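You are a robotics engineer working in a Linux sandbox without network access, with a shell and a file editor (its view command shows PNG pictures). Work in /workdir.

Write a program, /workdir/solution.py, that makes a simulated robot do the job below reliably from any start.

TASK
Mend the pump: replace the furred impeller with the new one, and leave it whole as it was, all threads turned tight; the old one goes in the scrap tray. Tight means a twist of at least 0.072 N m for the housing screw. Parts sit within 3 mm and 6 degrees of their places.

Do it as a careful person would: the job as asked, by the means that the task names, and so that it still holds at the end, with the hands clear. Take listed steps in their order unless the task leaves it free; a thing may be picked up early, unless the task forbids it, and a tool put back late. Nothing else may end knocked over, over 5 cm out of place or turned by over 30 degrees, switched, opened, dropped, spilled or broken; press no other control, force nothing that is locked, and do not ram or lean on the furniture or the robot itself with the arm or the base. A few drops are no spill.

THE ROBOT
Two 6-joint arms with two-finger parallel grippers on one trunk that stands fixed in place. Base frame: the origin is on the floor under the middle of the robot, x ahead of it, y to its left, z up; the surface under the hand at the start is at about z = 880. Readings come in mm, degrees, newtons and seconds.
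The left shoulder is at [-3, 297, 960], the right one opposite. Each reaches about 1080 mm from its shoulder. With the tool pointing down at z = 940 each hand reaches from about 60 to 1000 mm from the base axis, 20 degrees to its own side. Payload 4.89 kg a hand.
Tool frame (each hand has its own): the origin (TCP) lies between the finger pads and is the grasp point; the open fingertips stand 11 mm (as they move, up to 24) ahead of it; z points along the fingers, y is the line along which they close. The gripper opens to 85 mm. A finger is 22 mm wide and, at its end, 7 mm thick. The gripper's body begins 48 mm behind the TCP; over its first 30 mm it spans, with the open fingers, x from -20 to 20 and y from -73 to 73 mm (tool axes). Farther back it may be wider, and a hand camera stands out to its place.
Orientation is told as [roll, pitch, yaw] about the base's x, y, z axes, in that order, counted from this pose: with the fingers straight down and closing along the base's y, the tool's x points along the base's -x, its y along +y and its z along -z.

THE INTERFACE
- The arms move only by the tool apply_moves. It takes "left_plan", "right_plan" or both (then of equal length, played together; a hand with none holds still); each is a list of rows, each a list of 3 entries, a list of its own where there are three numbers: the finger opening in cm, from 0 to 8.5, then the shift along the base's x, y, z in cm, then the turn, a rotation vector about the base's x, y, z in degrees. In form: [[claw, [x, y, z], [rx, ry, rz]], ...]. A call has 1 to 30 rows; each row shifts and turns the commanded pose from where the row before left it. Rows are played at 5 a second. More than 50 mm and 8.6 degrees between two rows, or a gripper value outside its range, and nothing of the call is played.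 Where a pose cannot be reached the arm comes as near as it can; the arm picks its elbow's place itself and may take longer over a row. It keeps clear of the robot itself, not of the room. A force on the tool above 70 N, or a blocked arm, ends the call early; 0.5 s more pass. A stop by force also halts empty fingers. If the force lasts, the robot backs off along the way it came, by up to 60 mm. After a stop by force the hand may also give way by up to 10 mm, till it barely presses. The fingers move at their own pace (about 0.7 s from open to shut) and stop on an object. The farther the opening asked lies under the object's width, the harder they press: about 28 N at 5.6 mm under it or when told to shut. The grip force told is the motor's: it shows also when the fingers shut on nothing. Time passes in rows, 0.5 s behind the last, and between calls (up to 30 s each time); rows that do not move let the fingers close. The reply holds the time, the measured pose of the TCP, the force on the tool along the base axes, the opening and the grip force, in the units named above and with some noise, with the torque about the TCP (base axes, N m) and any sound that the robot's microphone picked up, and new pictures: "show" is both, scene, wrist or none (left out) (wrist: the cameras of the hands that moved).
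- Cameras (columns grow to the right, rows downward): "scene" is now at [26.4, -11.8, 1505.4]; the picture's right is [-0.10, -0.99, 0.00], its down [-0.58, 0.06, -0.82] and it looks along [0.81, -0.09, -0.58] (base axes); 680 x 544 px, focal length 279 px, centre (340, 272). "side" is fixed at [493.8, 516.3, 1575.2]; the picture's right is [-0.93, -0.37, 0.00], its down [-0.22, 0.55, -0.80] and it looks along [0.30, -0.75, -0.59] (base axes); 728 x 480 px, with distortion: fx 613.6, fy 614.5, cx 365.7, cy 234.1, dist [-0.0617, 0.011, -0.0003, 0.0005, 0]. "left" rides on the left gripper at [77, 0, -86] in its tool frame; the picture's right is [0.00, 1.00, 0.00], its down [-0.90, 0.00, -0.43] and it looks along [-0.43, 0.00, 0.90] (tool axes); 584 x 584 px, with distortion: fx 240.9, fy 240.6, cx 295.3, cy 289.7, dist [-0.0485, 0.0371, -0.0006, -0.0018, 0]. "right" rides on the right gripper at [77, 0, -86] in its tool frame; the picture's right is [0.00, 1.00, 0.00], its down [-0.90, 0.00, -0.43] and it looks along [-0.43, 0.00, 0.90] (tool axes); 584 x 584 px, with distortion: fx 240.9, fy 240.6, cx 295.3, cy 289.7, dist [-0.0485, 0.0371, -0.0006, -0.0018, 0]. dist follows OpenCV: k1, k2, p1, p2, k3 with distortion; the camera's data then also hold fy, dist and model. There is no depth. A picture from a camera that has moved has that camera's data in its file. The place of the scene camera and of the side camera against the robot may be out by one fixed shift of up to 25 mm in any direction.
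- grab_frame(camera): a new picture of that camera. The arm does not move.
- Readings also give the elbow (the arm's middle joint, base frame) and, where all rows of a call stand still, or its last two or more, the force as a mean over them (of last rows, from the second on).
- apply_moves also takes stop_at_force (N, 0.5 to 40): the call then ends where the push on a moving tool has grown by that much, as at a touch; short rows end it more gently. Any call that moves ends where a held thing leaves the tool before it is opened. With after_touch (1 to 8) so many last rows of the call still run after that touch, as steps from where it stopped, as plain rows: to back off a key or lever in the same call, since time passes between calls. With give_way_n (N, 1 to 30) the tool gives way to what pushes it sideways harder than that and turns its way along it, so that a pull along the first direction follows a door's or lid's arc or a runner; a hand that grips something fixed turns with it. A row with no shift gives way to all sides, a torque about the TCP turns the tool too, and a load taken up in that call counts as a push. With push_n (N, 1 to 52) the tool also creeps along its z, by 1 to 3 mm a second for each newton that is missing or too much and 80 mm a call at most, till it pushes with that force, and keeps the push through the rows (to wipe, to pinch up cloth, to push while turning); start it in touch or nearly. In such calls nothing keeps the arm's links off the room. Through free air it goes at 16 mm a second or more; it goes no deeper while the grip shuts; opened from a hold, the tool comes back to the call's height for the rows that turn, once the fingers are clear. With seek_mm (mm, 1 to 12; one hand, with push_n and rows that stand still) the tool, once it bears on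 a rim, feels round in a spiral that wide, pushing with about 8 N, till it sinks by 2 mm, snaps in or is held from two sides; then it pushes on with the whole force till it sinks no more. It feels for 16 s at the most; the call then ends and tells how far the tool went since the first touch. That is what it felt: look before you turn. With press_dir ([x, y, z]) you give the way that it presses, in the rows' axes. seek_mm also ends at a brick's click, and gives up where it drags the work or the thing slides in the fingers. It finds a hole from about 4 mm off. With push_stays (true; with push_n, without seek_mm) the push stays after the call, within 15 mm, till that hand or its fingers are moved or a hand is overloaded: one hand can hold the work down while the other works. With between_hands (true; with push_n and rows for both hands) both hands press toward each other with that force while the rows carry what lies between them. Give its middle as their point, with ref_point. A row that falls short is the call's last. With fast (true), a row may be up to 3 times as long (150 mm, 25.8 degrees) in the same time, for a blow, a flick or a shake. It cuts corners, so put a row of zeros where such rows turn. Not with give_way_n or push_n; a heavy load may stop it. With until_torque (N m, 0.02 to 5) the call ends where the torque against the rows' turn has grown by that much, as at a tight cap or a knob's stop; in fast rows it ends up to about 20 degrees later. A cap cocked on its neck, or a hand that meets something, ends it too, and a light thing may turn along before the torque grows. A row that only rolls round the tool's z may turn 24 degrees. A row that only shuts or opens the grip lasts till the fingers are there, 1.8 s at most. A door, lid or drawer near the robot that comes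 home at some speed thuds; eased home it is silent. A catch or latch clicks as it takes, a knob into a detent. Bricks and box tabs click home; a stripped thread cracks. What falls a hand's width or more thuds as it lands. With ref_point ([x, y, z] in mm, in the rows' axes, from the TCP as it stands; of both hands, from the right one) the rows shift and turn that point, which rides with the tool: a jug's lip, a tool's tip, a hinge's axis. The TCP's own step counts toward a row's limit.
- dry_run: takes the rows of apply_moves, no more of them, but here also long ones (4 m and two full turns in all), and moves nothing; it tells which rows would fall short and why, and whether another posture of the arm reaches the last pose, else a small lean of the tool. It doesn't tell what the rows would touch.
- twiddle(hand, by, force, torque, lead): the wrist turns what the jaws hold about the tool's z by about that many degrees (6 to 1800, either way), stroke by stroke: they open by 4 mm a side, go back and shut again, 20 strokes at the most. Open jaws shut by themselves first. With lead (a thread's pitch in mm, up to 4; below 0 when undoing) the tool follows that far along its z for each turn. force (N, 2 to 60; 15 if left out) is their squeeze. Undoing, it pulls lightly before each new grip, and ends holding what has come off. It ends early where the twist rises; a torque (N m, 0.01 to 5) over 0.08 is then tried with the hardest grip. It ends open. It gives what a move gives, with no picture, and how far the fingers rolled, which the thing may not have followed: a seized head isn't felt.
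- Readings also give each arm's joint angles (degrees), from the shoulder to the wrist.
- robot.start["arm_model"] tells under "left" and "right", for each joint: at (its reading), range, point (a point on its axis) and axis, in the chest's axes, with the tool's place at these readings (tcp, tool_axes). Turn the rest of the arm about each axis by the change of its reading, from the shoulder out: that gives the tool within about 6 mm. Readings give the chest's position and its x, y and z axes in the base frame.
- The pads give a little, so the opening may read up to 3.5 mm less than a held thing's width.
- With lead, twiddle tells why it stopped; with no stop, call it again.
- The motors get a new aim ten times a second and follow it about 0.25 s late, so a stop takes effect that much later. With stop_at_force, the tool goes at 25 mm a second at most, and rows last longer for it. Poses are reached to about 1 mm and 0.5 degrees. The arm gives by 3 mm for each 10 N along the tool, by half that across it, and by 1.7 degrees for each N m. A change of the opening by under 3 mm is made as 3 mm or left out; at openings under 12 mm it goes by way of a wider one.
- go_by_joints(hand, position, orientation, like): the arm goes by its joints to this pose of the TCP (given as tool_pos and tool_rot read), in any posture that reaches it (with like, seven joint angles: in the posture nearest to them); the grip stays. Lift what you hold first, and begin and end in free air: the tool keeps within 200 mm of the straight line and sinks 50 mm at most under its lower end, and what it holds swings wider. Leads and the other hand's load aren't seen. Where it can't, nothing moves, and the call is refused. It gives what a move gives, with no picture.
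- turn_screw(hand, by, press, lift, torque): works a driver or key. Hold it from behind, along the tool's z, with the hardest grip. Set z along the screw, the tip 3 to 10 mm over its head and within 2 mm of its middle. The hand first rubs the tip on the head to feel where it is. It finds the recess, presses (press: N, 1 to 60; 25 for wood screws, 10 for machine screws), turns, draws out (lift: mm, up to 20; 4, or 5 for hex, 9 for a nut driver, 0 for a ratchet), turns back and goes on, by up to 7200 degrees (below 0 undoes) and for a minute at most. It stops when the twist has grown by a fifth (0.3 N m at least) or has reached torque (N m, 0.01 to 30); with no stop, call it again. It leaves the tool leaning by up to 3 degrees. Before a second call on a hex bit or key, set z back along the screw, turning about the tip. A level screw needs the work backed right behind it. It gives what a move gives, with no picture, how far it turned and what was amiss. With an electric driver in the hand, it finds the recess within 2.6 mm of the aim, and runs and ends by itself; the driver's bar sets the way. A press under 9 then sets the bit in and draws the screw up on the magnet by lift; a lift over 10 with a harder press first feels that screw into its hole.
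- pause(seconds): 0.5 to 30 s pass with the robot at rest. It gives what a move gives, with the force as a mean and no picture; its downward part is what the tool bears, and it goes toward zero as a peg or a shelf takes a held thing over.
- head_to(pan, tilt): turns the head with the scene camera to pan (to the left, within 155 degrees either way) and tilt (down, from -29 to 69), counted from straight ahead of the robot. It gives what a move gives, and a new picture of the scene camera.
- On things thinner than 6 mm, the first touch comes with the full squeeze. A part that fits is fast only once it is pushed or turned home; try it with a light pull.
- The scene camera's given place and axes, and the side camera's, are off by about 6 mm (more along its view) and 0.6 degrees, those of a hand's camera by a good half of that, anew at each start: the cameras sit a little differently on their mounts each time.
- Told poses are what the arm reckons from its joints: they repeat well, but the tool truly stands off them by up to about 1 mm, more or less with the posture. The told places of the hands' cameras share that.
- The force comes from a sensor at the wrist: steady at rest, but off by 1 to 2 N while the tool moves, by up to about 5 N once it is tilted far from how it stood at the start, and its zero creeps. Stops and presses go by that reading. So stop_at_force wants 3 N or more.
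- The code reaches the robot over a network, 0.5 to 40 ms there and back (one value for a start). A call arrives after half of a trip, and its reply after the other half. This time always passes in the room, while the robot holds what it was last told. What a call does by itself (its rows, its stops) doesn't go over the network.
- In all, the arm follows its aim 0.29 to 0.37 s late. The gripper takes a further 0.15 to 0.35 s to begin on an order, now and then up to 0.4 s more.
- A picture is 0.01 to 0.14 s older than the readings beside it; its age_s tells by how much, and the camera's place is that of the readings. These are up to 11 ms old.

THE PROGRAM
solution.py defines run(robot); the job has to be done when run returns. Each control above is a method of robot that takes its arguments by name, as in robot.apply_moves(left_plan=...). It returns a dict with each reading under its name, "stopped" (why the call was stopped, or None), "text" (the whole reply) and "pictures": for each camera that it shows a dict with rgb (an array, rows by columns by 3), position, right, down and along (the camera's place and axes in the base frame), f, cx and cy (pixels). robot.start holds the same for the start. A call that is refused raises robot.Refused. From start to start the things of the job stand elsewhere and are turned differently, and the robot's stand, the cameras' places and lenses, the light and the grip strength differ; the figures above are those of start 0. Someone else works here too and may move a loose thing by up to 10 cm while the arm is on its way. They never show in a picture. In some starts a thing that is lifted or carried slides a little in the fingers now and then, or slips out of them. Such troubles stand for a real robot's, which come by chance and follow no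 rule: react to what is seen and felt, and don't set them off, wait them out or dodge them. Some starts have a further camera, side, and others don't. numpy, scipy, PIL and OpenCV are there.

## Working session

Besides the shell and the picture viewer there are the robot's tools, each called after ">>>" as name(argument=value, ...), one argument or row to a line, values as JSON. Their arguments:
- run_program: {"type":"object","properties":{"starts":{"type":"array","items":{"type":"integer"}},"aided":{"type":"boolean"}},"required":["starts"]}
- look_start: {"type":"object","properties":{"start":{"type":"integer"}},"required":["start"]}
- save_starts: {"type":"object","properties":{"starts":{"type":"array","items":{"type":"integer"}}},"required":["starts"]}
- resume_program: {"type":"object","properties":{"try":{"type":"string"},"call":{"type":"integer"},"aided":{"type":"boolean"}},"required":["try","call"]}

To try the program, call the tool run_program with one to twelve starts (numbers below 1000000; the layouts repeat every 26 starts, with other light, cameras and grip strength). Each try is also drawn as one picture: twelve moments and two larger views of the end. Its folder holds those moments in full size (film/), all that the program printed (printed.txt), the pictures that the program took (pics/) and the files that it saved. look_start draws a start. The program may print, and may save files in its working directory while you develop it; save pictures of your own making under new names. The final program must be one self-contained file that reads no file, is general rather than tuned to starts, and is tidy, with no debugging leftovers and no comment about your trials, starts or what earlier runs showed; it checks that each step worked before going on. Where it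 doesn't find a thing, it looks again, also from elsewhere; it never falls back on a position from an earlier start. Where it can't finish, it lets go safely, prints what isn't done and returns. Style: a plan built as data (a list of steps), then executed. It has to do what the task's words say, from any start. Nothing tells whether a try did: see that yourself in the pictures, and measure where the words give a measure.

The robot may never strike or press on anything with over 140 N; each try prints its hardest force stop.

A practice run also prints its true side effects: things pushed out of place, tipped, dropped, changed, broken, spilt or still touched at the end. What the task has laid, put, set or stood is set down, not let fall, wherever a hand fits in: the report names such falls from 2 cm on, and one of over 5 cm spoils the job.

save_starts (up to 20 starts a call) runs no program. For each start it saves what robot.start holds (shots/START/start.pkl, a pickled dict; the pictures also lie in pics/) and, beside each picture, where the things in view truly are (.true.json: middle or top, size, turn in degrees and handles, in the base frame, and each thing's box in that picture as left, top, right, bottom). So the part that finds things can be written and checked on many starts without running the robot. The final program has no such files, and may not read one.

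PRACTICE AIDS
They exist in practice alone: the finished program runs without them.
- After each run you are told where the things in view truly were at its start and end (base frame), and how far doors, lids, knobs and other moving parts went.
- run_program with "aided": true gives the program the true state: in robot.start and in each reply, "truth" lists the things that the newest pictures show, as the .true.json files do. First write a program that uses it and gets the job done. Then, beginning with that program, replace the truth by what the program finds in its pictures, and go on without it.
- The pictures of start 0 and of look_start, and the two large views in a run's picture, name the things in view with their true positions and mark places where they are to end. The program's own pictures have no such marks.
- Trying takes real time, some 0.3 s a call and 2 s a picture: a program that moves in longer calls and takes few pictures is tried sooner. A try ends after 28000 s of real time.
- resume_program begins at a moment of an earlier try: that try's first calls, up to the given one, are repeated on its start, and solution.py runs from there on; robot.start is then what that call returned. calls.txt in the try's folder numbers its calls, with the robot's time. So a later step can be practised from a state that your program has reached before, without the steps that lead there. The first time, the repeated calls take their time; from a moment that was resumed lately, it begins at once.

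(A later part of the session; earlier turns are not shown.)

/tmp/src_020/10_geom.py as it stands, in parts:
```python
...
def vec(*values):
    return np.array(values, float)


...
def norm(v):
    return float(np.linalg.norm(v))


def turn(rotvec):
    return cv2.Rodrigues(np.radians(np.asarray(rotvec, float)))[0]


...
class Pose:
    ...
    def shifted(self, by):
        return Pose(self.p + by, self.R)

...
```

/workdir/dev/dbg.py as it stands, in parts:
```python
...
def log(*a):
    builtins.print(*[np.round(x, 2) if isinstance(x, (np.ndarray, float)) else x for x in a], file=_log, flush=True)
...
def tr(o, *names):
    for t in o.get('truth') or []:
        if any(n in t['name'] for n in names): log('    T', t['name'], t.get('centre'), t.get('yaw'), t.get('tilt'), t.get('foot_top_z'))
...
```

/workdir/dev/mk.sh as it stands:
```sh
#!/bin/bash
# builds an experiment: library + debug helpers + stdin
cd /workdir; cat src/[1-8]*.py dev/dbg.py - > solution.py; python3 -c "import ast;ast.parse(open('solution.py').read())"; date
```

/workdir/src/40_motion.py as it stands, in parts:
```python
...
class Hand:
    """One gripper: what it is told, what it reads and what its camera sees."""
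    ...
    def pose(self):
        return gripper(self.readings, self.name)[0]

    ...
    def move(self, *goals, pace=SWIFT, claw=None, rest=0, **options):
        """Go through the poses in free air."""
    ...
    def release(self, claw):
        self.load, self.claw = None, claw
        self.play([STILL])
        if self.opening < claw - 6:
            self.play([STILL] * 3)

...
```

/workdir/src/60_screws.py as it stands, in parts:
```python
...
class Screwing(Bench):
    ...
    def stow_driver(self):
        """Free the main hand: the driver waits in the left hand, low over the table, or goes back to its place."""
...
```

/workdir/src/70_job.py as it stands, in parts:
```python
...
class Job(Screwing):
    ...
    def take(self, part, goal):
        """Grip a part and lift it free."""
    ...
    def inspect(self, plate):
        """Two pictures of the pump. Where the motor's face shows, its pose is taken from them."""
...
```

>>> run_program(
  starts=[124,125,126,127,128,129,130,131,132,133,134,135],
  aided=true,
)

```text
start 124: the program ran to its end; ended at 496 s after 210 calls; force stops 0; side effects: drainpump housing on the floor; drainpump screw0 on the floor; picture: runs/037_start124/film.png
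truly, at the start (base frame, mm): new impeller middle [710.0, -173.0, 901.0], turned -37.0 degrees; pump housing middle [786.0, -20.0, 998.0], turned -90.0 degrees; housing screw middle [795.0, 28.0, 957.0], turned -90.0 degrees; housing screw middle [795.0, -68.0, 957.0], turned -90.0 degrees; drainpump scrap top [805.0, 170.0, 894.0], turned -90.0 degrees; scrap tray middle [805.0, 170.0, 904.0], turned -90.0 degrees; pump motor middle [795.0, -20.0, 934.0], turned -90.0 degrees
truly, at the end (base frame, mm): new impeller middle [710.0, -173.0, 901.0], turned -37.0 degrees; strainer middle [795.0, -20.0, 981.0], turned -90.0 degrees; pump housing middle [-129.0, -340.0, 42.0], turned -132.0 degrees; housing screw middle [855.0, -415.0, 109.0], turned 25.0 degrees; furred impeller middle [795.0, -20.0, 969.0], turned -90.0 degrees; drainpump scrap top [805.0, 170.0, 894.0], turned -90.0 degrees; scrap tray middle [805.0, 170.0, 904.0], turned -90.0 degrees; cross screwdriver middle [862.0, -194.0, 903.0], turned -90.0 degrees; washed stamp middle [950.0, -360.0, 915.0], turned -90.0 degrees
truly, parts that move: ticket printer power switch turns from 0 (shut) to 24 (open) degrees: -0 at the start, -0 to -0 on the way, -0 at the end; ticket printer print key slides from 0 (shut) to 3 (open) mm: -0 at the start, -0 to -0 on the way, -0 at the end; ticket printer lid turns from 0 (shut) to 95 (open) degrees: -0 at the start, -0 to -0 on the way, -0 at the end; tickets drawer slides from 0 (shut) to 390 (open) mm: 0 at the start, 0 to 0 on the way, 0 at the end; bag sealer timer dial turns from -80 (shut) to 80 (open) degrees: -80 at the start, -80 to -80 on the way, -80 at the end; bag sealer arm turns from 0 (shut) to 18 (open) degrees: -0 at the start, -0 to -0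 on the way, -0 at the end
[ WARN:0@928.558] global loadsave.cpp:1063 imwrite_ Unsupported depth image for selected encoder is fallbacked to CV_8U.
Trying to take off the housing: the housing does not go down to its place.
Trying to take off the housing: the housing has moved in the fingers.
Trying to take off the housing: the housing has moved in the fingers.
Not done: take off the housing; cycles.

start 125: the program ran to its end; ended at 551 s after 266 calls; force stops 0; side effects: drainpump housing is still touched; drainpump driver is still touched; picture: runs/037_start125/film.png
truly, at the start (base frame, mm): new impeller middle [775.0, -150.0, 903.0], turned -90.0 degrees; strainer middle [795.0, -20.0, 981.0], turned -90.0 degrees; pump housing middle [786.0, -20.0, 998.0], turned -90.0 degrees; housing screw middle [795.0, 28.0, 957.0], turned -90.0 degrees; housing screw middle [795.0, -68.0, 957.0], turned -90.0 degrees; drainpump scrap top [787.0, 125.0, 894.0], turned 161.0 degrees; pump motor middle [795.0, -20.0, 934.0], turned -90.0 degrees; cross screwdriver middle [855.0, -195.0, 905.0], turned -90.0 degrees
truly, at the end (base frame, mm): new impeller middle [775.0, -150.0, 903.0], turned -90.0 degrees; strainer middle [795.0, -20.0, 981.0], turned -89.0 degrees; pump housing middle [786.0, -23.0, 1004.0], turned -89.0 degrees; housing screw middle [795.0, 28.0, 964.0], turned 178.0 degrees; housing screw middle [796.0, -68.0, 962.0], turned 152.0 degrees; drainpump scrap top [787.0, 125.0, 894.0], turned 161.0 degrees; cross screwdriver middle [785.0, 496.0, 970.0], turned 90.0 degrees; pump motor middle [795.0, -20.0, 934.0], turned -89.0 degrees; drain pump job board middle [805.0, -20.0, 893.0], turned -90.0 degrees; scrap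 tray middle [787.0, 125.0, 904.0], turned 161.0 degrees; drain pump leaflet middle [1054.0, 55.0, 1013.0], turned -87.0 degrees; tickets drawer middle [804.0, 300.0, 698.0], slid to 0.0 (shut 0.0, open 390.0); washed stamp middle [950.0, -360.0, 915.0], turned -90.0 degrees; bag sealer arm middle [1120.0, 707.0, 1039.0], turned to -0.0 degrees (shut 0.0, open 18.0); ticket printer power switch middle [1104.0, -300.0, 944.0], turned to -0.0 degrees (shut 0.0, open 24.0); bag sealer middle [1120.0, 750.0, 930.0], turned 0.0 degrees
truly, parts that move: ticket printer power switch turns from 0 (shut) to 24 (open) degrees: -0 at the start, -0 to -0 on the way, -0 at the end; ticket printer lid turns from 0 (shut) to 95 (open) degrees: -0 at the start, -0 to -0 on the way, -0 at the end; tickets drawer slides from 0 (shut) to 390 (open) mm: 0 at the start, 0 to 0 on the way, 0 at the end; ticket printer print key slides from 0 (shut) to 3 (open) mm: -0 at the start, -0 to -0 on the way, -0 at the end; bag sealer timer dial turns from -80 (shut) to 80 (open) degrees: -80 at the start, -80 to -80 on the way, -80 at the end; bag sealer arm turns from 0 (shut) to 18 (open) degrees: -0 at the start, -0 to -0 on the way, -0 at the end
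Trying to undo the second screw: the screwdriver has slid too far in the grip.
[ WARN:0@1181.641] global loadsave.cpp:1063 imwrite_ Unsupported depth image for selected encoder is fallbacked to CV_8U.
Done: the pump has its new impeller and both screws are tight.

start 126: the program ran to its end; ended at 494 s after 241 calls; force stops 0; side effects: drainpump housing is still touched; picture: runs/037_start126/film.png
truly, at the start (base frame, mm): new impeller middle [725.0, -50.0, 903.0], turned -90.0 degrees; strainer middle [745.0, 80.0, 981.0], turned -90.0 degrees; pump housing middle [736.0, 80.0, 998.0], turned -90.0 degrees; housing screw middle [745.0, 32.0, 957.0], turned -90.0 degrees; furred impeller middle [745.0, 80.0, 969.0], turned -90.0 degrees; drainpump scrap top [755.0, 270.0, 894.0], turned -90.0 degrees; pump motor middle [745.0, 80.0, 934.0], turned -90.0 degrees; scrap tray middle [755.0, 270.0, 904.0], turned -90.0 degrees; cross screwdriver middle [805.0, -95.0, 905.0], turned -90.0 degrees
truly, at the end (base frame, mm): new impeller middle [725.0, -50.0, 903.0], turned -90.0 degrees; strainer middle [745.0, 79.0, 981.0], turned -90.0 degrees; pump housing middle [736.0, 78.0, 1003.0], turned -89.0 degrees; housing screw middle [745.0, 128.0, 963.0], turned 146.0 degrees; housing screw middle [745.0, 31.0, 962.0], turned 135.0 degrees; furred impeller middle [745.0, 79.0, 969.0], turned -90.0 degrees; drainpump scrap top [755.0, 270.0, 894.0], turned -90.0 degrees; pump motor middle [745.0, 79.0, 934.0], turned -90.0 degrees; drain pump job board middle [755.0, 80.0, 893.0], turned -90.0 degrees; cross screwdriver middle [802.0, -95.0, 905.0], turned -90.0 degrees; scrap tray middle [755.0, 270.0, 904.0], turned -90.0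 degrees; drain pump leaflet middle [1012.0, 150.0, 1013.0], turned -91.0 degrees; washed stamp middle [900.0, -260.0, 915.0], turned -90.0 degrees; ticket printer power switch middle [1055.0, -200.0, 944.0], turned to -0.0 degrees (shut 0.0, open 24.0); ticket printer print key middle [1095.0, -198.0, 992.0], slid to -0.0 (shut 0.0, open 3.0)
truly, parts that move: ticket printer print key slides from 0 (shut) to 3 (open) mm: -0 at the start, -0 to -0 on the way, -0 at the end; ticket printer lid turns from 0 (shut) to 95 (open) degrees: -0 at the start, -0 to -0 on the way, -0 at the end; ticket printer power switch turns from 0 (shut) to 24 (open) degrees: -0 at the start, -0 to -0 on the way, -0 at the end; tickets drawer slides from 0 (shut) to 390 (open) mm: 0 at the start, 0 to 0 on the way, 0 at the end
[ WARN:0@978.703] global loadsave.cpp:1063 imwrite_ Unsupported depth image for selected encoder is fallbacked to CV_8U.
Done: the pump has its new impeller and both screws are tight.

start 127: the program ran to its end; ended at 488 s after 209 calls; force stops 0; side effects: drainpump housing on the floor; drainpump screw0 on the floor; drainpump screw1 on the floor; picture: runs/037_start127/film.png
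truly, at the start (base frame, mm): new impeller middle [755.0, -219.0, 903.0], turned -124.0 degrees; pump housing middle [786.0, -70.0, 998.0], turned -90.0 degrees; housing screw middle [795.0, -22.0, 957.0], turned -90.0 degrees; drainpump scrap top [805.0, 120.0, 894.0], turned -90.0 degrees
truly, at the end (base frame, mm): new impeller middle [755.0, -219.0, 903.0], turned -124.0 degrees; strainer middle [797.0, -70.0, 981.0], turned -88.0 degrees; pump housing middle [-1095.0, -331.0, 42.0], turned -82.0 degrees; housing screw middle [-932.0, -221.0, 3.0], turned -126.0 degrees; furred impeller middle [796.0, -70.0, 969.0], turned -90.0 degrees; drainpump scrap top [805.0, 120.0, 894.0], turned -90.0 degrees; cross screwdriver middle [864.0, -244.0, 903.0], turned -87.0 degrees; scrap tray middle [805.0, 120.0, 904.0], turned -90.0 degrees; pump motor middle [796.0, -70.0, 934.0], turned -90.0 degrees; washed stamp middle [950.0, -410.0, 915.0], turned -90.0 degrees
truly, parts that move: ticket printer power switch turns from 0 (shut) to 24 (open) degrees: -0 at the start, -0 to -0 on the way, -0 at the end; ticket printer print key slides from 0 (shut) to 3 (open) mm: -0 at the start, -0 to -0 on the way, -0 at the end; ticket printer lid turns from 0 (shut) to 95 (open) degrees: -0 at the start, -0 to -0 on the way, -0 at the end; tickets drawer slides from 0 (shut) to 390 (open) mm: 0 at the start, 0 to 0 on the way, 0 at the end; bag sealer timer dial turns from -80 (shut) to 80 (open) degrees: -80 at the start, -80 to -80 on the way, -80 at the end; bag sealer arm turns from 0 (shut) to 18 (open) degrees: -0 at the start, -0 to -0 on the way, -0 at the end
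[ WARN:0@905.591] global loadsave.cpp:1063 imwrite_ Unsupported depth image for selected encoder is fallbacked to CV_8U.
Trying to cycles: the housing has moved in the fingers.
Trying to cycles: the housing has moved in the fingers.
Trying to cycles: the housing has moved in the fingers.
Not done: cycles.

start 128: the program ran to its end; ended at 436 s after 189 calls; force stops 0; side effects: drainpump housing is still touched; drainpump driver is still touched; picture: runs/037_start128/film.png
truly, at the start (base frame, mm): new impeller middle [772.0, -243.0, 903.0], turned 126.0 degrees; strainer middle [845.0, -120.0, 981.0], turned -90.0 degrees; pump housing middle [836.0, -120.0, 998.0], turned -90.0 degrees; housing screw middle [845.0, -72.0, 957.0], turned -90.0 degrees; housing screw middle [845.0, -168.0, 957.0], turned -90.0 degrees; furred impeller middle [845.0, -120.0, 969.0], turned -90.0 degrees; drainpump scrap top [855.0, 70.0, 894.0], turned -90.0 degrees; scrap tray middle [855.0, 70.0, 904.0], turned -90.0 degrees
truly, at the end (base frame, mm): new impeller middle [772.0, -243.0, 903.0], turned 126.0 degrees; strainer middle [845.0, -120.0, 981.0], turned -89.0 degrees; pump housing middle [836.0, -121.0, 1002.0], turned -89.0 degrees; housing screw middle [845.0, -72.0, 962.0], turned 167.0 degrees; housing screw middle [846.0, -168.0, 962.0], turned 159.0 degrees; furred impeller middle [845.0, -120.0, 969.0], turned -89.0 degrees; drainpump scrap top [855.0, 70.0, 894.0], turned -90.0 degrees; cross screwdriver middle [836.0, 397.0, 969.0], turned 89.0 degrees; pump motor middle [845.0, -120.0, 934.0], turned -89.0 degrees; drain pump job board middle [855.0, -120.0, 893.0], turned -90.0 degrees; scrap tray middle [855.0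, 70.0, 904.0], turned -90.0 degrees; drain pump leaflet middle [1099.0, -18.0, 1013.0], turned -93.0 degrees; tickets drawer middle [854.0, 200.0, 698.0], slid to 0.0 (shut 0.0, open 390.0); washed stamp middle [1000.0, -460.0, 915.0], turned -90.0 degrees; bag sealer arm middle [1170.0, 607.0, 1039.0], turned to -0.0 degrees (shut 0.0, open 18.0); bag sealer middle [1170.0, 650.0, 930.0], turned 0.0 degrees
truly, parts that move: ticket printer power switch turns from 0 (shut) to 24 (open) degrees: -0 at the start, -0 to -0 on the way, -0 at the end; ticket printer print key slides from 0 (shut) to 3 (open) mm: -0 at the start, -0 to -0 on the way, -0 at the end; ticket printer lid turns from 0 (shut) to 95 (open) degrees: -0 at the start, -0 to -0 on the way, -0 at the end; tickets drawer slides from 0 (shut) to 390 (open) mm: 0 at the start, 0 to 0 on the way, 0 at the end; bag sealer timer dial turns from -80 (shut) to 80 (open) degrees: -80 at the start, -80 to -80 on the way, -80 at the end; bag sealer arm turns from 0 (shut) to 18 (open) degrees: -0 at the start, -0 to -0 on the way, -0 at the end
[ WARN:0@872.853] global loadsave.cpp:1063 imwrite_ Unsupported depth image for selected encoder is fallbacked to CV_8U.
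Done: the pump has its new impeller and both screws are tight.

start 129: the program ran to its end; ended at 504 s after 237 calls; force stops 0; side effects: drainpump housing is still touched; picture: runs/037_start129/film.png
truly, at the start (base frame, mm): new impeller middle [690.0, -24.0, 903.0], turned -101.0 degrees; pump housing middle [736.0, 80.0, 998.0], turned -90.0 degrees; housing screw middle [745.0, 32.0, 957.0], turned -90.0 degrees; drainpump scrap top [755.0, 270.0, 894.0], turned -90.0 degrees; scrap tray middle [755.0, 270.0, 904.0], turned -90.0 degrees; pump motor middle [745.0, 80.0, 934.0], turned -90.0 degrees
truly, at the end (base frame, mm): new impeller middle [690.0, -24.0, 903.0], turned -101.0 degrees; pump housing middle [736.0, 79.0, 1002.0], turned -90.0 degrees; housing screw middle [745.0, 128.0, 962.0], turned 140.0 degrees; housing screw middle [745.0, 32.0, 962.0], turned 151.0 degrees; drainpump scrap top [755.0, 270.0, 894.0], turned -90.0 degrees; pump motor middle [745.0, 80.0, 934.0], turned -90.0 degrees; drain pump job board middle [755.0, 80.0, 893.0], turned -90.0 degrees; cross screwdriver middle [805.0, -97.0, 905.0], turned -91.0 degrees; scrap tray middle [755.0, 270.0, 904.0], turned -90.0 degrees; drain pump leaflet middle [1013.0, 172.0, 1013.0], turned -81.0 degrees; washed stamp middle [900.0, -260.0, 915.0], turned -90.0 degrees; ticket printer power switch middle [1055.0, -200.0, 944.0], turned to -0.0 degrees (shut 0.0, open 24.0); ticket printer print key middle [1095.0, -198.0, 992.0], slid to -0.0 (shut 0.0, open 3.0)
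truly, parts that move: ticket printer power switch turns from 0 (shut) to 24 (open) degrees: -0 at the start, -0 to -0 on the way, -0 at the end; ticket printer print key slides from 0 (shut) to 3 (open) mm: -0 at the start, -0 to -0 on the way, -0 at the end; ticket printer lid turns from 0 (shut) to 95 (open) degrees: -0 at the start, -0 to -0 on the way, -0 at the end; tickets drawer slides from 0 (shut) to 390 (open) mm: 0 at the start, 0 to 0 on the way, 0 at the end
[ WARN:0@983.594] global loadsave.cpp:1063 imwrite_ Unsupported depth image for selected encoder is fallbacked to CV_8U.
Done: the pump has its new impeller and both screws are tight.

start 130: the program ran to its end; ended at 609 s after 224 calls; force stops 0; side effects: drainpump housing is still touched; picture: runs/037_start130/film.png
truly, at the start (base frame, mm): new impeller middle [709.0, -297.0, 901.0], turned 110.0 degrees; strainer middle [795.0, -120.0, 981.0], turned -90.0 degrees; pump housing middle [786.0, -120.0, 998.0], turned -90.0 degrees; housing screw middle [795.0, -72.0, 957.0], turned -90.0 degrees; housing screw middle [795.0, -168.0, 957.0], turned -90.0 degrees; drainpump scrap top [825.0, 3.0, 894.0], turned -179.0 degrees; pump motor middle [795.0, -120.0, 934.0], turned -90.0 degrees
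truly, at the end (base frame, mm): new impeller middle [709.0, -297.0, 901.0], turned 110.0 degrees; strainer middle [795.0, -121.0, 981.0], turned -90.0 degrees; pump housing middle [786.0, -121.0, 1003.0], turned -89.0 degrees; housing screw middle [795.0, -73.0, 962.0], turned 154.0 degrees; housing screw middle [792.0, -165.0, 964.0], turned -149.0 degrees; drainpump scrap top [825.0, 3.0, 894.0], turned -179.0 degrees; pump motor middle [795.0, -121.0, 934.0], turned -90.0 degrees; drain pump job board middle [805.0, -120.0, 893.0], turned -90.0 degrees; scrap tray middle [825.0, 3.0, 904.0], turned -179.0 degrees; cross screwdriver middle [862.0, -294.0, 903.0], turned -89.0 degrees; drain pump leaflet middle [1068.0, -64.0, 1013.0], turned -90.0 degrees; washed stamp middle [950.0, -460.0, 915.0], turned -90.0 degrees; ticket printer power switch middle [1104.0, -400.0, 944.0], turned to -0.0 degrees (shut 0.0, open 24.0); ticket printer print key middle [1145.0, -398.0, 992.0], slid to -0.0 (shut 0.0, open 3.0)
truly, parts that move: ticket printer power switch turns from 0 (shut) to 24 (open) degrees: -0 at the start, -0 to -0 on the way, -0 at the end; ticket printer print key slides from 0 (shut) to 3 (open) mm: -0 at the start, -0 to -0 on the way, -0 at the end; ticket printer lid turns from 0 (shut) to 95 (open) degrees: -0 at the start, -0 to -0 on the way, -0 at the end; tickets drawer slides from 0 (shut) to 390 (open) mm: 0 at the start, 0 to 0 on the way, 0 at the end; bag sealer timer dial turns from -80 (shut) to 80 (open) degrees: -80 at the start, -80 to -80 on the way, -80 at the end; bag sealer arm turns from 0 (shut) to 18 (open) degrees: -0 at the start, -0 to -0 on the way, -0 at the end
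Trying to take off the housing: the screwdriver has slipped out of the left hand.
[ WARN:0@1197.409] global loadsave.cpp:1063 imwrite_ Unsupported depth image for selected encoder is fallbacked to CV_8U.
Done: the pump has its new impeller and both screws are tight.

start 131: the program ran to its end; ended at 417 s after 185 calls; force stops 0; side effects: drainpump housing is still touched; picture: runs/037_start131/film.png
truly, at the start (base frame, mm): new impeller middle [710.0, -114.0, 901.0], turned -84.0 degrees; pump housing middle [786.0, 30.0, 998.0], turned -90.0 degrees; housing screw middle [795.0, 78.0, 957.0], turned -90.0 degrees; housing screw middle [795.0, -18.0, 957.0], turned -90.0 degrees; drainpump scrap top [805.0, 220.0, 894.0], turned -90.0 degrees; scrap tray middle [805.0, 220.0, 904.0], turned -90.0 degrees
truly, at the end (base frame, mm): new impeller middle [710.0, -114.0, 901.0], turned -84.0 degrees; pump housing middle [786.0, 28.0, 1002.0], turned -90.0 degrees; housing screw middle [795.0, 78.0, 962.0], turned 140.0 degrees; housing screw middle [795.0, -18.0, 962.0], turned 132.0 degrees; drainpump scrap top [805.0, 220.0, 894.0], turned -90.0 degrees; pump motor middle [795.0, 30.0, 934.0], turned -90.0 degrees; drain pump job board middle [805.0, 30.0, 893.0], turned -90.0 degrees; cross screwdriver middle [852.0, -145.0, 905.0], turned -91.0 degrees; scrap tray middle [805.0, 220.0, 904.0], turned -90.0 degrees; drain pump leaflet middle [1055.0, 117.0, 1013.0], turned -89.0 degrees; washed stamp middle [950.0, -310.0, 915.0], turned -90.0 degrees; ticket printer power switch middle [1105.0, -250.0, 944.0], turned to -0.0 degrees (shut 0.0, open 24.0); ticket printer print key middle [1145.0, -248.0, 992.0], slid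 to -0.0 (shut 0.0, open 3.0)
truly, parts that move: ticket printer power switch turns from 0 (shut) to 24 (open) degrees: -0 at the start, -0 to -0 on the way, -0 at the end; ticket printer print key slides from 0 (shut) to 3 (open) mm: -0 at the start, -0 to -0 on the way, -0 at the end; ticket printer lid turns from 0 (shut) to 95 (open) degrees: -0 at the start, -0 to -0 on the way, -0 at the end; tickets drawer slides from 0 (shut) to 390 (open) mm: 0 at the start, 0 to 0 on the way, 0 at the end
[ WARN:0@858.879] global loadsave.cpp:1063 imwrite_ Unsupported depth image for selected encoder is fallbacked to CV_8U.
Done: the pump has its new impeller and both screws are tight.

start 132: the program ran to its end; ended at 442 s after 190 calls; force stops 0; side effects: drainpump housing is still touched; drainpump driver is still touched; picture: runs/037_start132/film.png
truly, at the start (base frame, mm): new impeller middle [708.0, -246.0, 900.0], turned -117.0 degrees; pump housing middle [786.0, -70.0, 998.0], turned -90.0 degrees; housing screw middle [795.0, -22.0, 957.0], turned -90.0 degrees; drainpump scrap top [817.0, 69.0, 894.0], turned -17.0 degrees
truly, at the end (base frame, mm): new impeller middle [708.0, -246.0, 900.0], turned -117.0 degrees; pump housing middle [786.0, -72.0, 1003.0], turned -89.0 degrees; housing screw middle [795.0, -23.0, 963.0], turned -178.0 degrees; housing screw middle [796.0, -118.0, 962.0], turned 146.0 degrees; drainpump scrap top [817.0, 69.0, 894.0], turned -17.0 degrees; cross screwdriver middle [782.0, 446.0, 968.0], turned 90.0 degrees; pump motor middle [795.0, -70.0, 934.0], turned -89.0 degrees; drain pump job board middle [805.0, -70.0, 893.0], turned -90.0 degrees; scrap tray middle [817.0, 69.0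, 904.0], turned -17.0 degrees; drain pump leaflet middle [1044.0, 47.0, 1013.0], turned -91.0 degrees; bag sealer timer dial middle [1068.0, 550.0, 912.0], turned to -80.0 degrees (shut -80.0, open 80.0); tickets drawer middle [804.0, 250.0, 698.0], slid to 0.0 (shut 0.0, open 390.0); washed stamp middle [950.0, -410.0, 915.0], turned -90.0 degrees; bag sealer arm middle [1120.0, 657.0, 1039.0], turned to -0.0 degrees (shut 0.0, open 18.0); ticket printer power switch middle [1104.0, -350.0, 944.0], turned to -0.0 degrees (shut 0.0, open 24.0); bag sealer middle [1120.0, 700.0, 930.0], turned 0.0 degrees
truly, parts that move: ticket printer power switch turns from 0 (shut) to 24 (open) degrees: -0 at the start, -0 to -0 on the way, -0 at the end; ticket printer print key slides from 0 (shut) to 3 (open) mm: -0 at the start, -0 to -0 on the way, -0 at the end; ticket printer lid turns from 0 (shut) to 95 (open) degrees: -0 at the start, -0 to -0 on the way, -0 at the end; tickets drawer slides from 0 (shut) to 390 (open) mm: 0 at the start, 0 to 0 on the way, 0 at the end; bag sealer timer dial turns from -80 (shut) to 80 (open) degrees: -80 at the start, -80 to -80 on the way, -80 at the end; bag sealer arm turns from 0 (shut) to 18 (open) degrees: -0 at the start, -0 to -0 on the way, -0 at the end
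[ WARN:0@912.497] global loadsave.cpp:1063 imwrite_ Unsupported depth image for selected encoder is fallbacked to CV_8U.
Done: the pump has its new impeller and both screws are tight.

start 133: the program ran to its end; ended at 494 s after 235 calls; force stops 0; side effects: drainpump housing is still touched; picture: runs/037_start133/film.png
truly, at the start (base frame, mm): new impeller middle [679.0, -21.0, 903.0], turned 174.0 degrees; strainer middle [745.0, 80.0, 981.0], turned -90.0 degrees; pump housing middle [736.0, 80.0, 998.0], turned -90.0 degrees; housing screw middle [745.0, 128.0, 957.0], turned -90.0 degrees; housing screw middle [745.0, 32.0, 957.0], turned -90.0 degrees; drainpump scrap top [755.0, 270.0, 894.0], turned -90.0 degrees; scrap tray middle [755.0, 270.0, 904.0], turned -90.0 degrees; pump motor middle [745.0, 80.0, 934.0], turned -90.0 degrees; cross screwdriver middle [805.0, -95.0, 905.0], turned -90.0 degrees
truly, at the end (base frame, mm): new impeller middle [679.0, -21.0, 903.0], turned 174.0 degrees; strainer middle [745.0, 80.0, 981.0], turned -91.0 degrees; pump housing middle [736.0, 78.0, 1004.0], turned -90.0 degrees; housing screw middle [745.0, 128.0, 964.0], turned 144.0 degrees; housing screw middle [744.0, 32.0, 962.0], turned 120.0 degrees; drainpump scrap top [755.0, 270.0, 894.0], turned -90.0 degrees; pump motor middle [745.0, 79.0, 934.0], turned -91.0 degrees; drain pump job board middle [755.0, 80.0, 893.0], turned -90.0 degrees; cross screwdriver middle [803.0, -95.0, 905.0], turned -90.0 degrees; scrap tray middle [755.0, 270.0, 904.0], turned -90.0 degrees; drain pump leaflet middle [1011.0, 180.0, 1013.0], turned -83.0 degrees; washed stamp middle [900.0, -260.0, 915.0], turned -90.0 degrees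; ticket printer power switch middle [1054.0, -200.0, 944.0], turned to -0.0 degrees (shut 0.0, open 24.0); ticket printer print key middle [1095.0, -198.0, 992.0], slid to -0.0 (shut 0.0, open 3.0)
truly, parts that move: ticket printer power switch turns from 0 (shut) to 24 (open) degrees: -0 at the start, -0 to -0 on the way, -0 at the end; ticket printer print key slides from 0 (shut) to 3 (open) mm: -0 at the start, -0 to -0 on the way, -0 at the end; ticket printer lid turns from 0 (shut) to 95 (open) degrees: -0 at the start, -0 to -0 on the way, -0 at the end; tickets drawer slides from 0 (shut) to 390 (open) mm: 0 at the start, 0 to 0 on the way, 0 at the end
[ WARN:0@1010.217] global loadsave.cpp:1063 imwrite_ Unsupported depth image for selected encoder is fallbacked to CV_8U.
Done: the pump has its new impeller and both screws are tight.

start 134: the program ran to its end; ended at 446 s after 189 calls; force stops 0; side effects: drainpump housing is still touched; drainpump driver is still touched; picture: runs/037_start134/film.png
truly, at the start (base frame, mm): new impeller middle [776.0, -239.0, 903.0], turned 108.0 degrees; strainer middle [845.0, -120.0, 981.0], turned -90.0 degrees; pump housing middle [836.0, -120.0, 998.0], turned -90.0 degrees; housing screw middle [845.0, -72.0, 957.0], turned -90.0 degrees; housing screw middle [845.0, -168.0, 957.0], turned -90.0 degrees; drainpump scrap top [855.0, 70.0, 894.0], turned -90.0 degrees; scrap tray middle [855.0, 70.0, 904.0], turned -90.0 degrees
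truly, at the end (base frame, mm): new impeller middle [776.0, -239.0, 903.0], turned 108.0 degrees; strainer middle [845.0, -120.0, 981.0], turned -89.0 degrees; pump housing middle [836.0, -121.0, 1002.0], turned -89.0 degrees; housing screw middle [845.0, -72.0, 962.0], turned 167.0 degrees; housing screw middle [845.0, -168.0, 962.0], turned 163.0 degrees; drainpump scrap top [855.0, 70.0, 894.0], turned -90.0 degrees; cross screwdriver middle [836.0, 397.0, 967.0], turned 90.0 degrees; pump motor middle [845.0, -120.0, 934.0], turned -89.0 degrees; drain pump job board middle [855.0, -120.0, 893.0], turned -90.0 degrees; scrap tray middle [855.0, 70.0, 904.0], turned -90.0 degrees; drain pump leaflet middle [1099.0, -25.0, 1013.0], turned -94.0 degrees; bag sealer timer dial middle [1118.0, 500.0, 912.0], turned to -80.0 degrees (shut -80.0, open 80.0); tickets drawer middle [854.0, 200.0, 698.0], slid to 0.0 (shut 0.0, open 390.0); washed stamp middle [1000.0, -460.0, 915.0], turned -90.0 degrees; bag sealer arm middle [1170.0, 607.0, 1039.0], turned to -0.0 degrees (shut 0.0, open 18.0); ticket printer power switch middle [1154.0, -400.0, 944.0], turned to -0.0 degrees (shut 0.0, open 24.0)
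truly, parts that move: ticket printer power switch turns from 0 (shut) to 24 (open) degrees: -0 at the start, -0 to -0 on the way, -0 at the end; ticket printer print key slides from 0 (shut) to 3 (open) mm: -0 at the start, -0 to -0 on the way, -0 at the end; ticket printer lid turns from 0 (shut) to 95 (open) degrees: -0 at the start, -0 to -0 on the way, -0 at the end; tickets drawer slides from 0 (shut) to 390 (open) mm: 0 at the start, 0 to 0 on the way, 0 at the end; bag sealer timer dial turns from -80 (shut) to 80 (open) degrees: -80 at the start, -80 to -80 on the way, -80 at the end; bag sealer arm turns from 0 (shut) to 18 (open) degrees: -0 at the start, -0 to -0 on the way, -0 at the end
[ WARN:0@841.052] global loadsave.cpp:1063 imwrite_ Unsupported depth image for selected encoder is fallbacked to CV_8U.
Done: the pump has its new impeller and both screws are tight.

start 135: the program ran to its end; ended at 437 s after 190 calls; force stops 0; side effects: drainpump housing is still touched; picture: runs/037_start135/film.png
truly, at the start (base frame, mm): new impeller middle [714.0, -140.0, 902.0], turned 20.0 degrees; strainer middle [795.0, 30.0, 981.0], turned -90.0 degrees; pump housing middle [786.0, 30.0, 998.0], turned -90.0 degrees; housing screw middle [795.0, 78.0, 957.0], turned -90.0 degrees; housing screw middle [795.0, -18.0, 957.0], turned -90.0 degrees; furred impeller middle [795.0, 30.0, 969.0], turned -90.0 degrees; drainpump scrap top [805.0, 220.0, 894.0], turned -90.0 degrees; cross screwdriver middle [855.0, -145.0, 905.0], turned -90.0 degrees; pump motor middle [795.0, 30.0, 934.0], turned -90.0 degrees
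truly, at the end (base frame, mm): new impeller middle [714.0, -140.0, 902.0], turned 20.0 degrees; strainer middle [795.0, 30.0, 981.0], turned -90.0 degrees; pump housing middle [785.0, 29.0, 1002.0], turned -90.0 degrees; housing screw middle [795.0, 78.0, 962.0], turned -2.0 degrees; housing screw middle [795.0, -18.0, 962.0], turned 132.0 degrees; furred impeller middle [795.0, 30.0, 969.0], turned -90.0 degrees; drainpump scrap top [805.0, 220.0, 894.0], turned -90.0 degrees; pump motor middle [795.0, 30.0, 934.0], turned -90.0 degrees; drain pump job board middle [805.0, 30.0, 893.0], turned -90.0 degrees; cross screwdriver middle [857.0, -145.0, 905.0], turned -91.0 degrees; scrap tray middle [805.0, 220.0, 904.0], turned -90.0 degrees; drain pump leaflet middle [1060.0, 131.0, 1013.0], turned -85.0 degrees; washed stamp middle [950.0, -310.0, 915.0], turned -90.0 degrees; ticket printer power switch middle [1104.0, -250.0, 944.0], turned to -0.0 degrees (shut 0.0, open 24.0)
truly, parts that move: ticket printer power switch turns from 0 (shut) to 24 (open) degrees: -0 at the start, -0 to -0 on the way, -0 at the end; ticket printer lid turns from 0 (shut) to 95 (open) degrees: -0 at the start, -0 to -0 on the way, -0 at the end; ticket printer print key slides from 0 (shut) to 3 (open) mm: -0 at the start, -0 to -0 on the way, -0 at the end; tickets drawer slides from 0 (shut) to 390 (open) mm: 0 at the start, 0 to 0 on the way, 0 at the end
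[ WARN:0@924.973] global loadsave.cpp:1063 imwrite_ Unsupported depth image for selected encoder is fallbacked to CV_8U.
Done: the pump has its new impeller and both screws are tight.
```

```bash
cd /workdir; for s in 124 125 126 127 128 129 130 131 132 133 134 135; do echo "== $s"; grep -E "SCAN|TRIAL|pins|CAUGHT|LOST|TROUBLE" runs/037_start$s/log.txt | sed 's/\.0\b//g' | cut -c1-330; done
```

```text
== 124
TROUBLE the housing does not go down to its place t 396
TROUBLE the housing has moved in the fingers t 406.5
TROUBLE the housing has moved in the fingers t 431.4
== 125
TROUBLE the screwdriver has slid too far in the grip t 324
      pins 0 [ 0.36 -0.8   9.5 ] -2.97 0.12 [-0.7 -0.6  0.4]
TRIAL 0 [ 0.  0. -0.] ok  [178, 152] [-0.4  2.5 -1.2]
CAUGHT ([([795, 28, 962], 0, 178), ([796, -68, 962], 0, 152)], [([786, -21], -89), ([795, -20], -90)]) [-1.6  0.6 -0.4]
STILL CAUGHT ([([795, 28, 964], 2, 178), ([796, -68, 962], 0, 152)], [([786, -23], -89), ([795, -20], -89)]) [-1.4  0.6  0.2]
== 126
SCAN [33.2, 36.3, 37.2, 35.2, 31.2, 29.3, 28.8, 32.8, 36.3, 37.2, 35.2, 32.3, 33.2, 28.8]
      pins 0 [-0.15 -0.3   8.9 ] -2.86 0.31 [-1.4 -2.6 -1.3]
TRIAL 0 [ 0. -0.  0.] ok  [146, 135] [ 0.1  0.1 -1.9]
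CAUGHT ([([745, 128, 962], 0, 146), ([745, 32, 962], 0, 135)], [([736, 80], -89), ([745, 80], -90)]) [-0.8 -0.9 -0.9]
STILL CAUGHT ([([745, 128, 963], 1, 146), ([745, 31, 962], 0, 135)], [([736, 78], -89), ([745, 79], -90)]) [ 0.   0.9 -1.1]
== 127
TROUBLE the housing has moved in the fingers t 409.8
TROUBLE the housing has moved in the fingers t 412
TROUBLE the housing has moved in the fingers t 430.5
== 128
      pins 0 [ 0.12 -0.49  8.8 ] -2.89 0.1 [ 0.1 -1.3 -0.6]
TRIAL 0 [-0.  0. -0.] ok  [167, 159] [ 1.5  0.5 -1.7]
CAUGHT ([([845, -72, 962], 0, 167), ([846, -168, 962], 0, 159)], [([836, -120], -89), ([845, -120], -89)]) [-1.4  0.1  1.1]
STILL CAUGHT ([([845, -72, 962], 0, 167), ([846, -168, 962], 0, 159)], [([836, -121], -89), ([845, -120], -89)]) [-0.2  3.  -0.7]
== 129
SCAN [33.1, 36.5, 37.2, 35.3, 31.2, 29.3, 28.9, 32.7, 36.5, 37.6, 35.7, 32.3, 32.7, 28.9]
      pins 0 [-0.09 -0.4   9.3 ] -2.08 0.67 [ 1.1 -3.3  1.1]
TRIAL 0 [-0. -0.  0.] (([([746, 128, 962], 0, 140), ([745, 32, 963], 1, 151)], [([736, 82], -91), ([745, 80], -91)]), [([746, 128, 962], 0, 140), ([745, 32, 962], 0, 151)], [([736, 80], -90), ([745, 80], -91)])  [140, 151] [ 0.8 -0.2  0.3]
CAUGHT ([([746, 128, 962], 0, 140), ([745, 32, 962], 0, 151)], [([736, 80], -90), ([745, 80], -90)]) [ 0.9 -0.1 -0.8]
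STILL CAUGHT ([([745, 128, 962], 0, 140), ([745, 32, 962], 0, 151)], [([736, 79], -90), ([745, 80], -90)]) [ 1.5  1.6 -0.6]
== 130
TROUBLE the screwdriver has slipped out of the left hand t 349.8
      pins 0 [ 1.15 -0.37  9.2 ] -3.02 0.3 [-0.8 -2.3  1.6]
TRIAL 0 [ 0.  0. -0.] (([([795, -73, 962], 0, 154), ([792, -165, 964], 3, -149)], [([787, -120], -90), ([795, -121], -90)]), [([795, -73, 962], 0, 154), ([792, -165, 964], 1, -149)], [([786, -121], -89), ([795, -121], -90)])  [154, -149] [1.3 3.4 2.1]
LOST
== 131
      pins 0 [-0.36 -1.1   8.6 ] -2.64 0.59 [ 0.4 -1.8  0.6]
TRIAL 0 [-0. -0. -0.] ok  [140, 132] [1.4 3.5 0.2]
CAUGHT ([([796, 78, 962], 0, 140), ([795, -18, 962], 0, 132)], [([786, 29], -90), ([795, 30], -91)]) [1.1 0.  0. ]
STILL CAUGHT ([([795, 78, 962], 0, 140), ([795, -18, 962], 0, 132)], [([786, 28], -90), ([795, 30], -90)]) [ 1.7  3.2 -0.8]
== 132
      pins 0 [ 0.24 -0.47  9.1 ] -2.65 0.31 [ 0.2 -3.2  0.1]
TRIAL 0 [ 0. -0. -0.] ok  [-179, 146] [ 0.9 -0.6  0.3]
CAUGHT ([([795, -22, 962], 0, -179), ([796, -118, 962], 0, 146)], [([786, -70], -89), ([795, -70], -89)]) [ 0.1 -0.8 -1.3]
STILL CAUGHT ([([795, -23, 963], 1, -178), ([796, -118, 962], 0, 146)], [([786, -72], -89), ([795, -70], -89)]) [-0.4  0.6 -1.3]
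== 133
SCAN [32.8, 36, 37.1, 35.7, 31.3, 29.3, 28.7, 32.5, 36.5, 37.1, 35.1, 32.5, 32.8, 28.7]
      pins 0 [ 0.33 -0.98  9.  ] -2.66 0.33 [ 0.1 -2.  -1.7]
TRIAL 0 [-0. -0. -0.] ok  [144, 119] [ 0.3  0.8 -0.3]
CAUGHT ([([746, 128, 962], 0, 144), ([745, 32, 962], 0, 119)], [([736, 79], -90), ([745, 80], -91)]) [-0.4  0.3 -1.3]
STILL CAUGHT ([([745, 128, 964], 1, 144), ([744, 32, 962], 1, 120)], [([736, 78], -90), ([745, 79], -91)]) [ 0.7  1.8 -1. ]
== 134
      pins 1 [ 0.74 -0.42  9.2 ] -2.91 0.18 [ 0.2 -1.7 -2.5]
TRIAL 0 [ 0. -0. -0.] ok  [167, 163] [-0.3  2.9  0. ]
CAUGHT ([([845, -72, 962], 0, 167), ([845, -168, 962], 0, 163)], [([836, -120], -89), ([845, -120], -89)]) [-1.   1.  -0.2]
STILL CAUGHT ([([845, -72, 962], 0, 167), ([845, -168, 962], 0, 163)], [([836, -121], -89), ([845, -120], -89)]) [ 0.6  3.2 -0.2]
== 135
      pins 0 [ 0.11 -0.26  8.8 ] -2.78 0.34 [-0.1 -4.1 -2.2]
TRIAL 0 [-0. -0.  0.] ok  [-3, 132] [-0.8 -0.7 -1.5]
CAUGHT ([([795, 78, 962], 0, -3), ([795, -18, 962], 1, 132)], [([786, 30], -90), ([795, 30], -90)]) [-0.8 -0.7 -1.4]
STILL CAUGHT ([([795, 78, 962], 1, -2), ([795, -18, 962], 0, 132)], [([785, 29], -90), ([795, 30], -90)]) [ 0.1  0.  -1.4]
```

```bash
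cd /workdir && awk '/STEP take off the housing/{f=1} f{print}' runs/037_start124/log.txt | grep -v "T new\|T strainer\|T furred\|T drain\|T scrap\|T washed\|T ticket\|T bag\|T pump motor\|T cross" | cut -c1-200 | head -50; echo ======; awk '/STEP cycles/{f=1} f{print}' runs/037_start127/log.txt | grep -v "T new\|T strainer\|T furred\|T drain\|T scrap\|T washed\|T ticket\|T bag\|T pump motor\|T cross" | cut -c1-200 | head -40
```

```text
STEP take off the housing t 332.0
  pic 33 right
      in hand screwdriver jump 1.51 [ 1.51 -0.    0.02] [-0.48 -0.    0.  ] -0.0 pad -0.72 0.53
closing -0.02
grip t 352.6 left [776.6, 118.5, 1036.6] [-0.1, -45.0, -90.2] F [0.7, 0.1, 1.3] T [-0.13, 0.24, -0.17] op 27.2 30.7 J 71.0 -90.8 
taken [-86.57   0.     5.15] [117.93   0.     5.51]
  pic 34 right
place housing [-135.   60.  -10.]
  pic 35 right
      fit housing [795.64 -20.57 954.76] 0.3 0.0 share 0.78 colour 1.0
grip for housing 5 0 8.0
  pic 36 right
      fit housing [795.61 -20.52 954.95] 0.0 0.3 share 0.71 colour 1.0
      fit housing [796.02 -20.35 954.49] -0.3 0.0 share 0.71 colour 1.0
    T pump housing [786.0, -20.0, 998.0] -90.0 0 [956.0, 1040.0]
    T housing screw [795.0, 28.0, 962.0] -175.0 0 [954.0, 970.0]
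    T housing screw [795.0, -68.0, 962.0] 164.0 0 [954.0, 970.0]
grip t 379.1 right [794.5, -20.9, 1039.4] [-0.1, -4.9, 27.8] F [0.8, 0.2, -0.7] T [-0.02, 0.11, 0.02] op 31.6 31.0 J 38.9 -8.6 
  pic 37 right
      in hand housing jump 2.36 [ 0.22  0.   -0.37] [-1.7   0.   -0.22] 0.69 pad 0.14 0.29
    T pump housing [652.0, 38.0, 969.0] -89.0 5 [922.0, 1016.0]
    T housing screw [662.0, 86.0, 929.0] -174.0 5 [920.0, 937.0]
    T housing screw [664.0, -11.0, 929.0] 164.0 5 [921.0, 937.0]
      reckoned [661.96  40.1  943.46]
   STOP right 396.0 stopped in row 20 (right hand): the force on the tool changed by as much as was asked; the commanded pose now lies on the row's line, as far along as 
put t 396.0 right [659.6, 39.8, 982.9] [0.1, -3.2, 27.1] F [0.7, -0.3, -1.1] T [0.04, 0.09, 0.03] op 31.6 30.4 J 67.0 0.1 stopped in row 20 (right hand): the force on the tool changed by as much as wa
      left [-0.06  0.58 19.81]
TROUBLE the housing does not go down to its place t 396.0
    T pump housing [649.0, 38.0, 925.0] -89.0 1 [881.0, 969.0]
    T housing screw [659.0, 86.0, 888.0] -175.0 0 [880.0, 896.0]
    T housing screw [660.0, -10.0, 888.0] 163.0 0 [880.0, 896.0]
STEP take off the housing t 399.5
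  pic 38 right
place housing [-137.  190.  -10.]
  pic 39 right
      in hand housing jump 1.59 [ 0.   -0.    0.17] [-0.15  0.    0.18] 1.15 pad 0.1 0.19
TROUBLE the housing has moved in the fingers t 406.5
    T pump housing [647.0, 168.0, 970.0] -89.0 2 [926.0, 1014.0]
    T housing screw [656.0, 216.0, 929.0] -174.0 2 [921.0, 937.0]
    T housing screw [658.0, 119.0, 930.0] 163.0 2 [921.0, 938.0]
  pic 40 right
place housing [-135.  194.  -10.]
   STOP right 423.8 stopped in row 20 (right hand): the force on the tool changed by as much as was asked; the commanded pose now lies on the row's line, as far along as 
put t 423.8 right [658.9, 173.7, 981.1] [0.0, -3.7, 27.1] F [0.6, -0.3, 0.6] T [0.03, 0.12, 0.03] op 31.2 30.2 J 42.4 8.7 stopped in row 20 (right hand): the force on the tool changed by as much as wa
      left [-0.13  0.68 18.02]
STEP take off the housing t 423.8
  pic 41 right
place housing [-135.  196.  -10.]
  pic 42 right
      in hand housing jump 2.35 [ 0.07 -0.    1.14] [0.61 0.   1.1 ] 1.21 pad 0.36 0.2
======
STEP cycles t 386.4
  pic 39 right
      fit housing [660.   -69.24 878.5 ] 0.2 0.2 share 0.86 colour 1.0
grip for housing 0 0 8.0
  pic 40 right
      fit housing [660.07 -69.25 878.56] 0.2 0.3 share 0.82 colour 1.0
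      fit housing [659.87 -69.4  878.78] 0.2 0.0 share 0.78 colour 1.0
    T pump housing [651.0, -70.0, 922.0] -90.0 0 [880.0, 964.0]
    T housing screw [659.0, -22.0, 888.0] 165.0 0 [880.0, 896.0]
    T housing screw [659.0, -119.0, 888.0] 163.0 0 [880.0, 896.0]
grip t 399.2 right [660.6, -69.1, 963.6] [-0.1, 0.2, 30.0] F [0.0, -0.5, 0.9] T [0.05, 0.02, -0.02] op 31.6 34.7 J 78.5 -10.8 
  pic 41 right
      in hand housing jump 6.13 [-0.57 -0.    5.49] [0.09 0.   5.49] -0.86 pad 0.31 0.14
TROUBLE the housing has moved in the fingers t 409.8
    T pump housing [766.0, -79.0, 1063.0] -76.0 33 [991.0, 1135.0]
    T housing screw [742.0, -39.0, 1019.0] -173.0 33 [1009.0, 1028.0]
    T housing screw [765.0, -131.0, 1028.0] 172.0 33 [1018.0, 1038.0]
STEP cycles t 410.7
  pic 42 right
      in hand housing jump 3.24 [ 1.39 -0.   -0.99] [ 1.35  0.   -0.99] -1.37 pad 2.08 0.19
TROUBLE the housing has moved in the fingers t 412.0
    T pump housing [767.0, -81.0, 1062.0] -75.0 38 [987.0, 1137.0]
    T housing screw [739.0, -42.0, 1018.0] -174.0 38 [1009.0, 1028.0]
    T housing screw [764.0, -134.0, 1029.0] 169.0 38 [1019.0, 1039.0]
  pic 43 right
place housing [-137.  182.  -10.]
   STOP right 425.8 stopped in row 15 (right hand): the force on the tool changed by as much as was asked; the commanded pose now lies on the row's line, as far along as 
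put t 425.8 right [659.3, 112.6, 996.8] [0.0, 0.3, 29.6] F [-0.1, -0.5, 1.0] T [0.1, -0.03, -0.02] op 31.3 33.4 J 48.2 2.4 stopped in row 15 (right hand): the force on the tool changed by as much as w
      left [ 0.42 -0.41 33.2 ]
STEP cycles t 425.8
  pic 44 right
      in hand housing jump 2.96 [ 0.7  -0.    0.24] [2.65 0.   0.22] -0.04 pad 1.94 0.17
TROUBLE the housing has moved in the fingers t 430.5
    T pump housing [766.0, -82.0, 1063.0] -75.0 38 [988.0, 1139.0]
    T housing screw [737.0, -43.0, 1019.0] -171.0 38 [1009.0, 1029.0]
    T housing screw [762.0, -135.0, 1030.0] 169.0 38 [1020.0, 1040.0]
  pic 45 right
place housing [-137. -182.  -10.]
   STOP right 444.0 stopped in row 13 (right hand): the force on the tool changed by as much as was asked; the commanded pose now lies on the row's line, as far along as 
put t 444.0 right [658.4, -250.7, 999.2] [0.2, 0.2, 29.8] F [0.2, -0.7, 1.5] T [0.14, 0.05, -0.01] op 30.4 33.7 J 89.4 -26.5 stopped in row 13 (right hand): the force on the tool changed by as much as
```

```bash
cd /workdir && cat > dev/e_land.txt <<'E'
_plan = Job.plan; _take_up = Hand.take_up
class Gripped(Exception): pass
def take_up(h, thing, pose):
    _take_up(h, thing, pose)
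    if thing.name == 'housing': raise Gripped
def screws(o):
    return sorted([(t['centre'], t['tilt'], t['yaw']) for t in o.get('truth') or [] if t['name'] == 'housing screw'], key=lambda s: s[0][1])
def landings(job):
    h = job.main
    job.stow_driver()
    try: job.take(job.housing, job.pump)
    except Gripped: pass
    h.move(rest=2, show='scene'); home = h.pose; h.aim = home
    first = screws(h.readings); log('FIRST', first, h.force)
    holes = [vec(*s[0][:2]) for s in first]; gone = set()
    for k in range(130):
        m = max(0, k - 35) * 0.028
        d = turn(Z * 137.5 * k) @ X * m / 2
        h.move(home.shifted(-d + Z * 3.5), pace=3, rest=1)
        h.move(home.shifted(-d + Z * 8.8), pace=2, rest=1, **({'show': 'scene'} if k % 5 == 0 else {}))
        p1, f1 = h.pose.p - home.p, h.force
        top = [s[0][2] for s in screws(h.readings)] if k % 5 == 0 else ''
        if m: h.move(home.shifted(d + Z * 8.8), pace=2, rest=2)
        p2, f2 = h.pose.p - home.p, h.force
        h.move(home.shifted(d + Z * 3.5), pace=(0.7, 3)[k % 2], rest=1, show='scene')
        s = screws(h.readings)
        odd = [x for i, x in enumerate(s) if i not in gone and (x[0][2] != 962 or x[1] > 2)]
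        log('L', k, round(m, 1), p1, p2, h.pose.p - home.p, f1, f2, top, odd or '', '' if len(s) == 2 else 'unseen')
        if len(s) == 2:
            for i in (0, 1):
                if i not in gone and norm(vec(*s[i][0][:2]) - holes[i]) > 3: gone.add(i); log('EJECT', k, i, 2 * d, s[i], holes[i])
        if len(gone) == 2 or any(x[1] > 15 for x in s): break
    h.move(home, pace=2); h.release(52); h.move(h.aim.shifted(Z * 40), pace=8)
    job.inspect(None); tr(job.readings, 'housing')
def plan(job):
    return _plan(job)[:6] + [('landings', lambda: landings(job))]
Hand.take_up = take_up
Job.plan = plan
ATTEMPTS = 3
E
dev/mk.sh < dev/e_land.txt
```

```text
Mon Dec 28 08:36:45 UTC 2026
```

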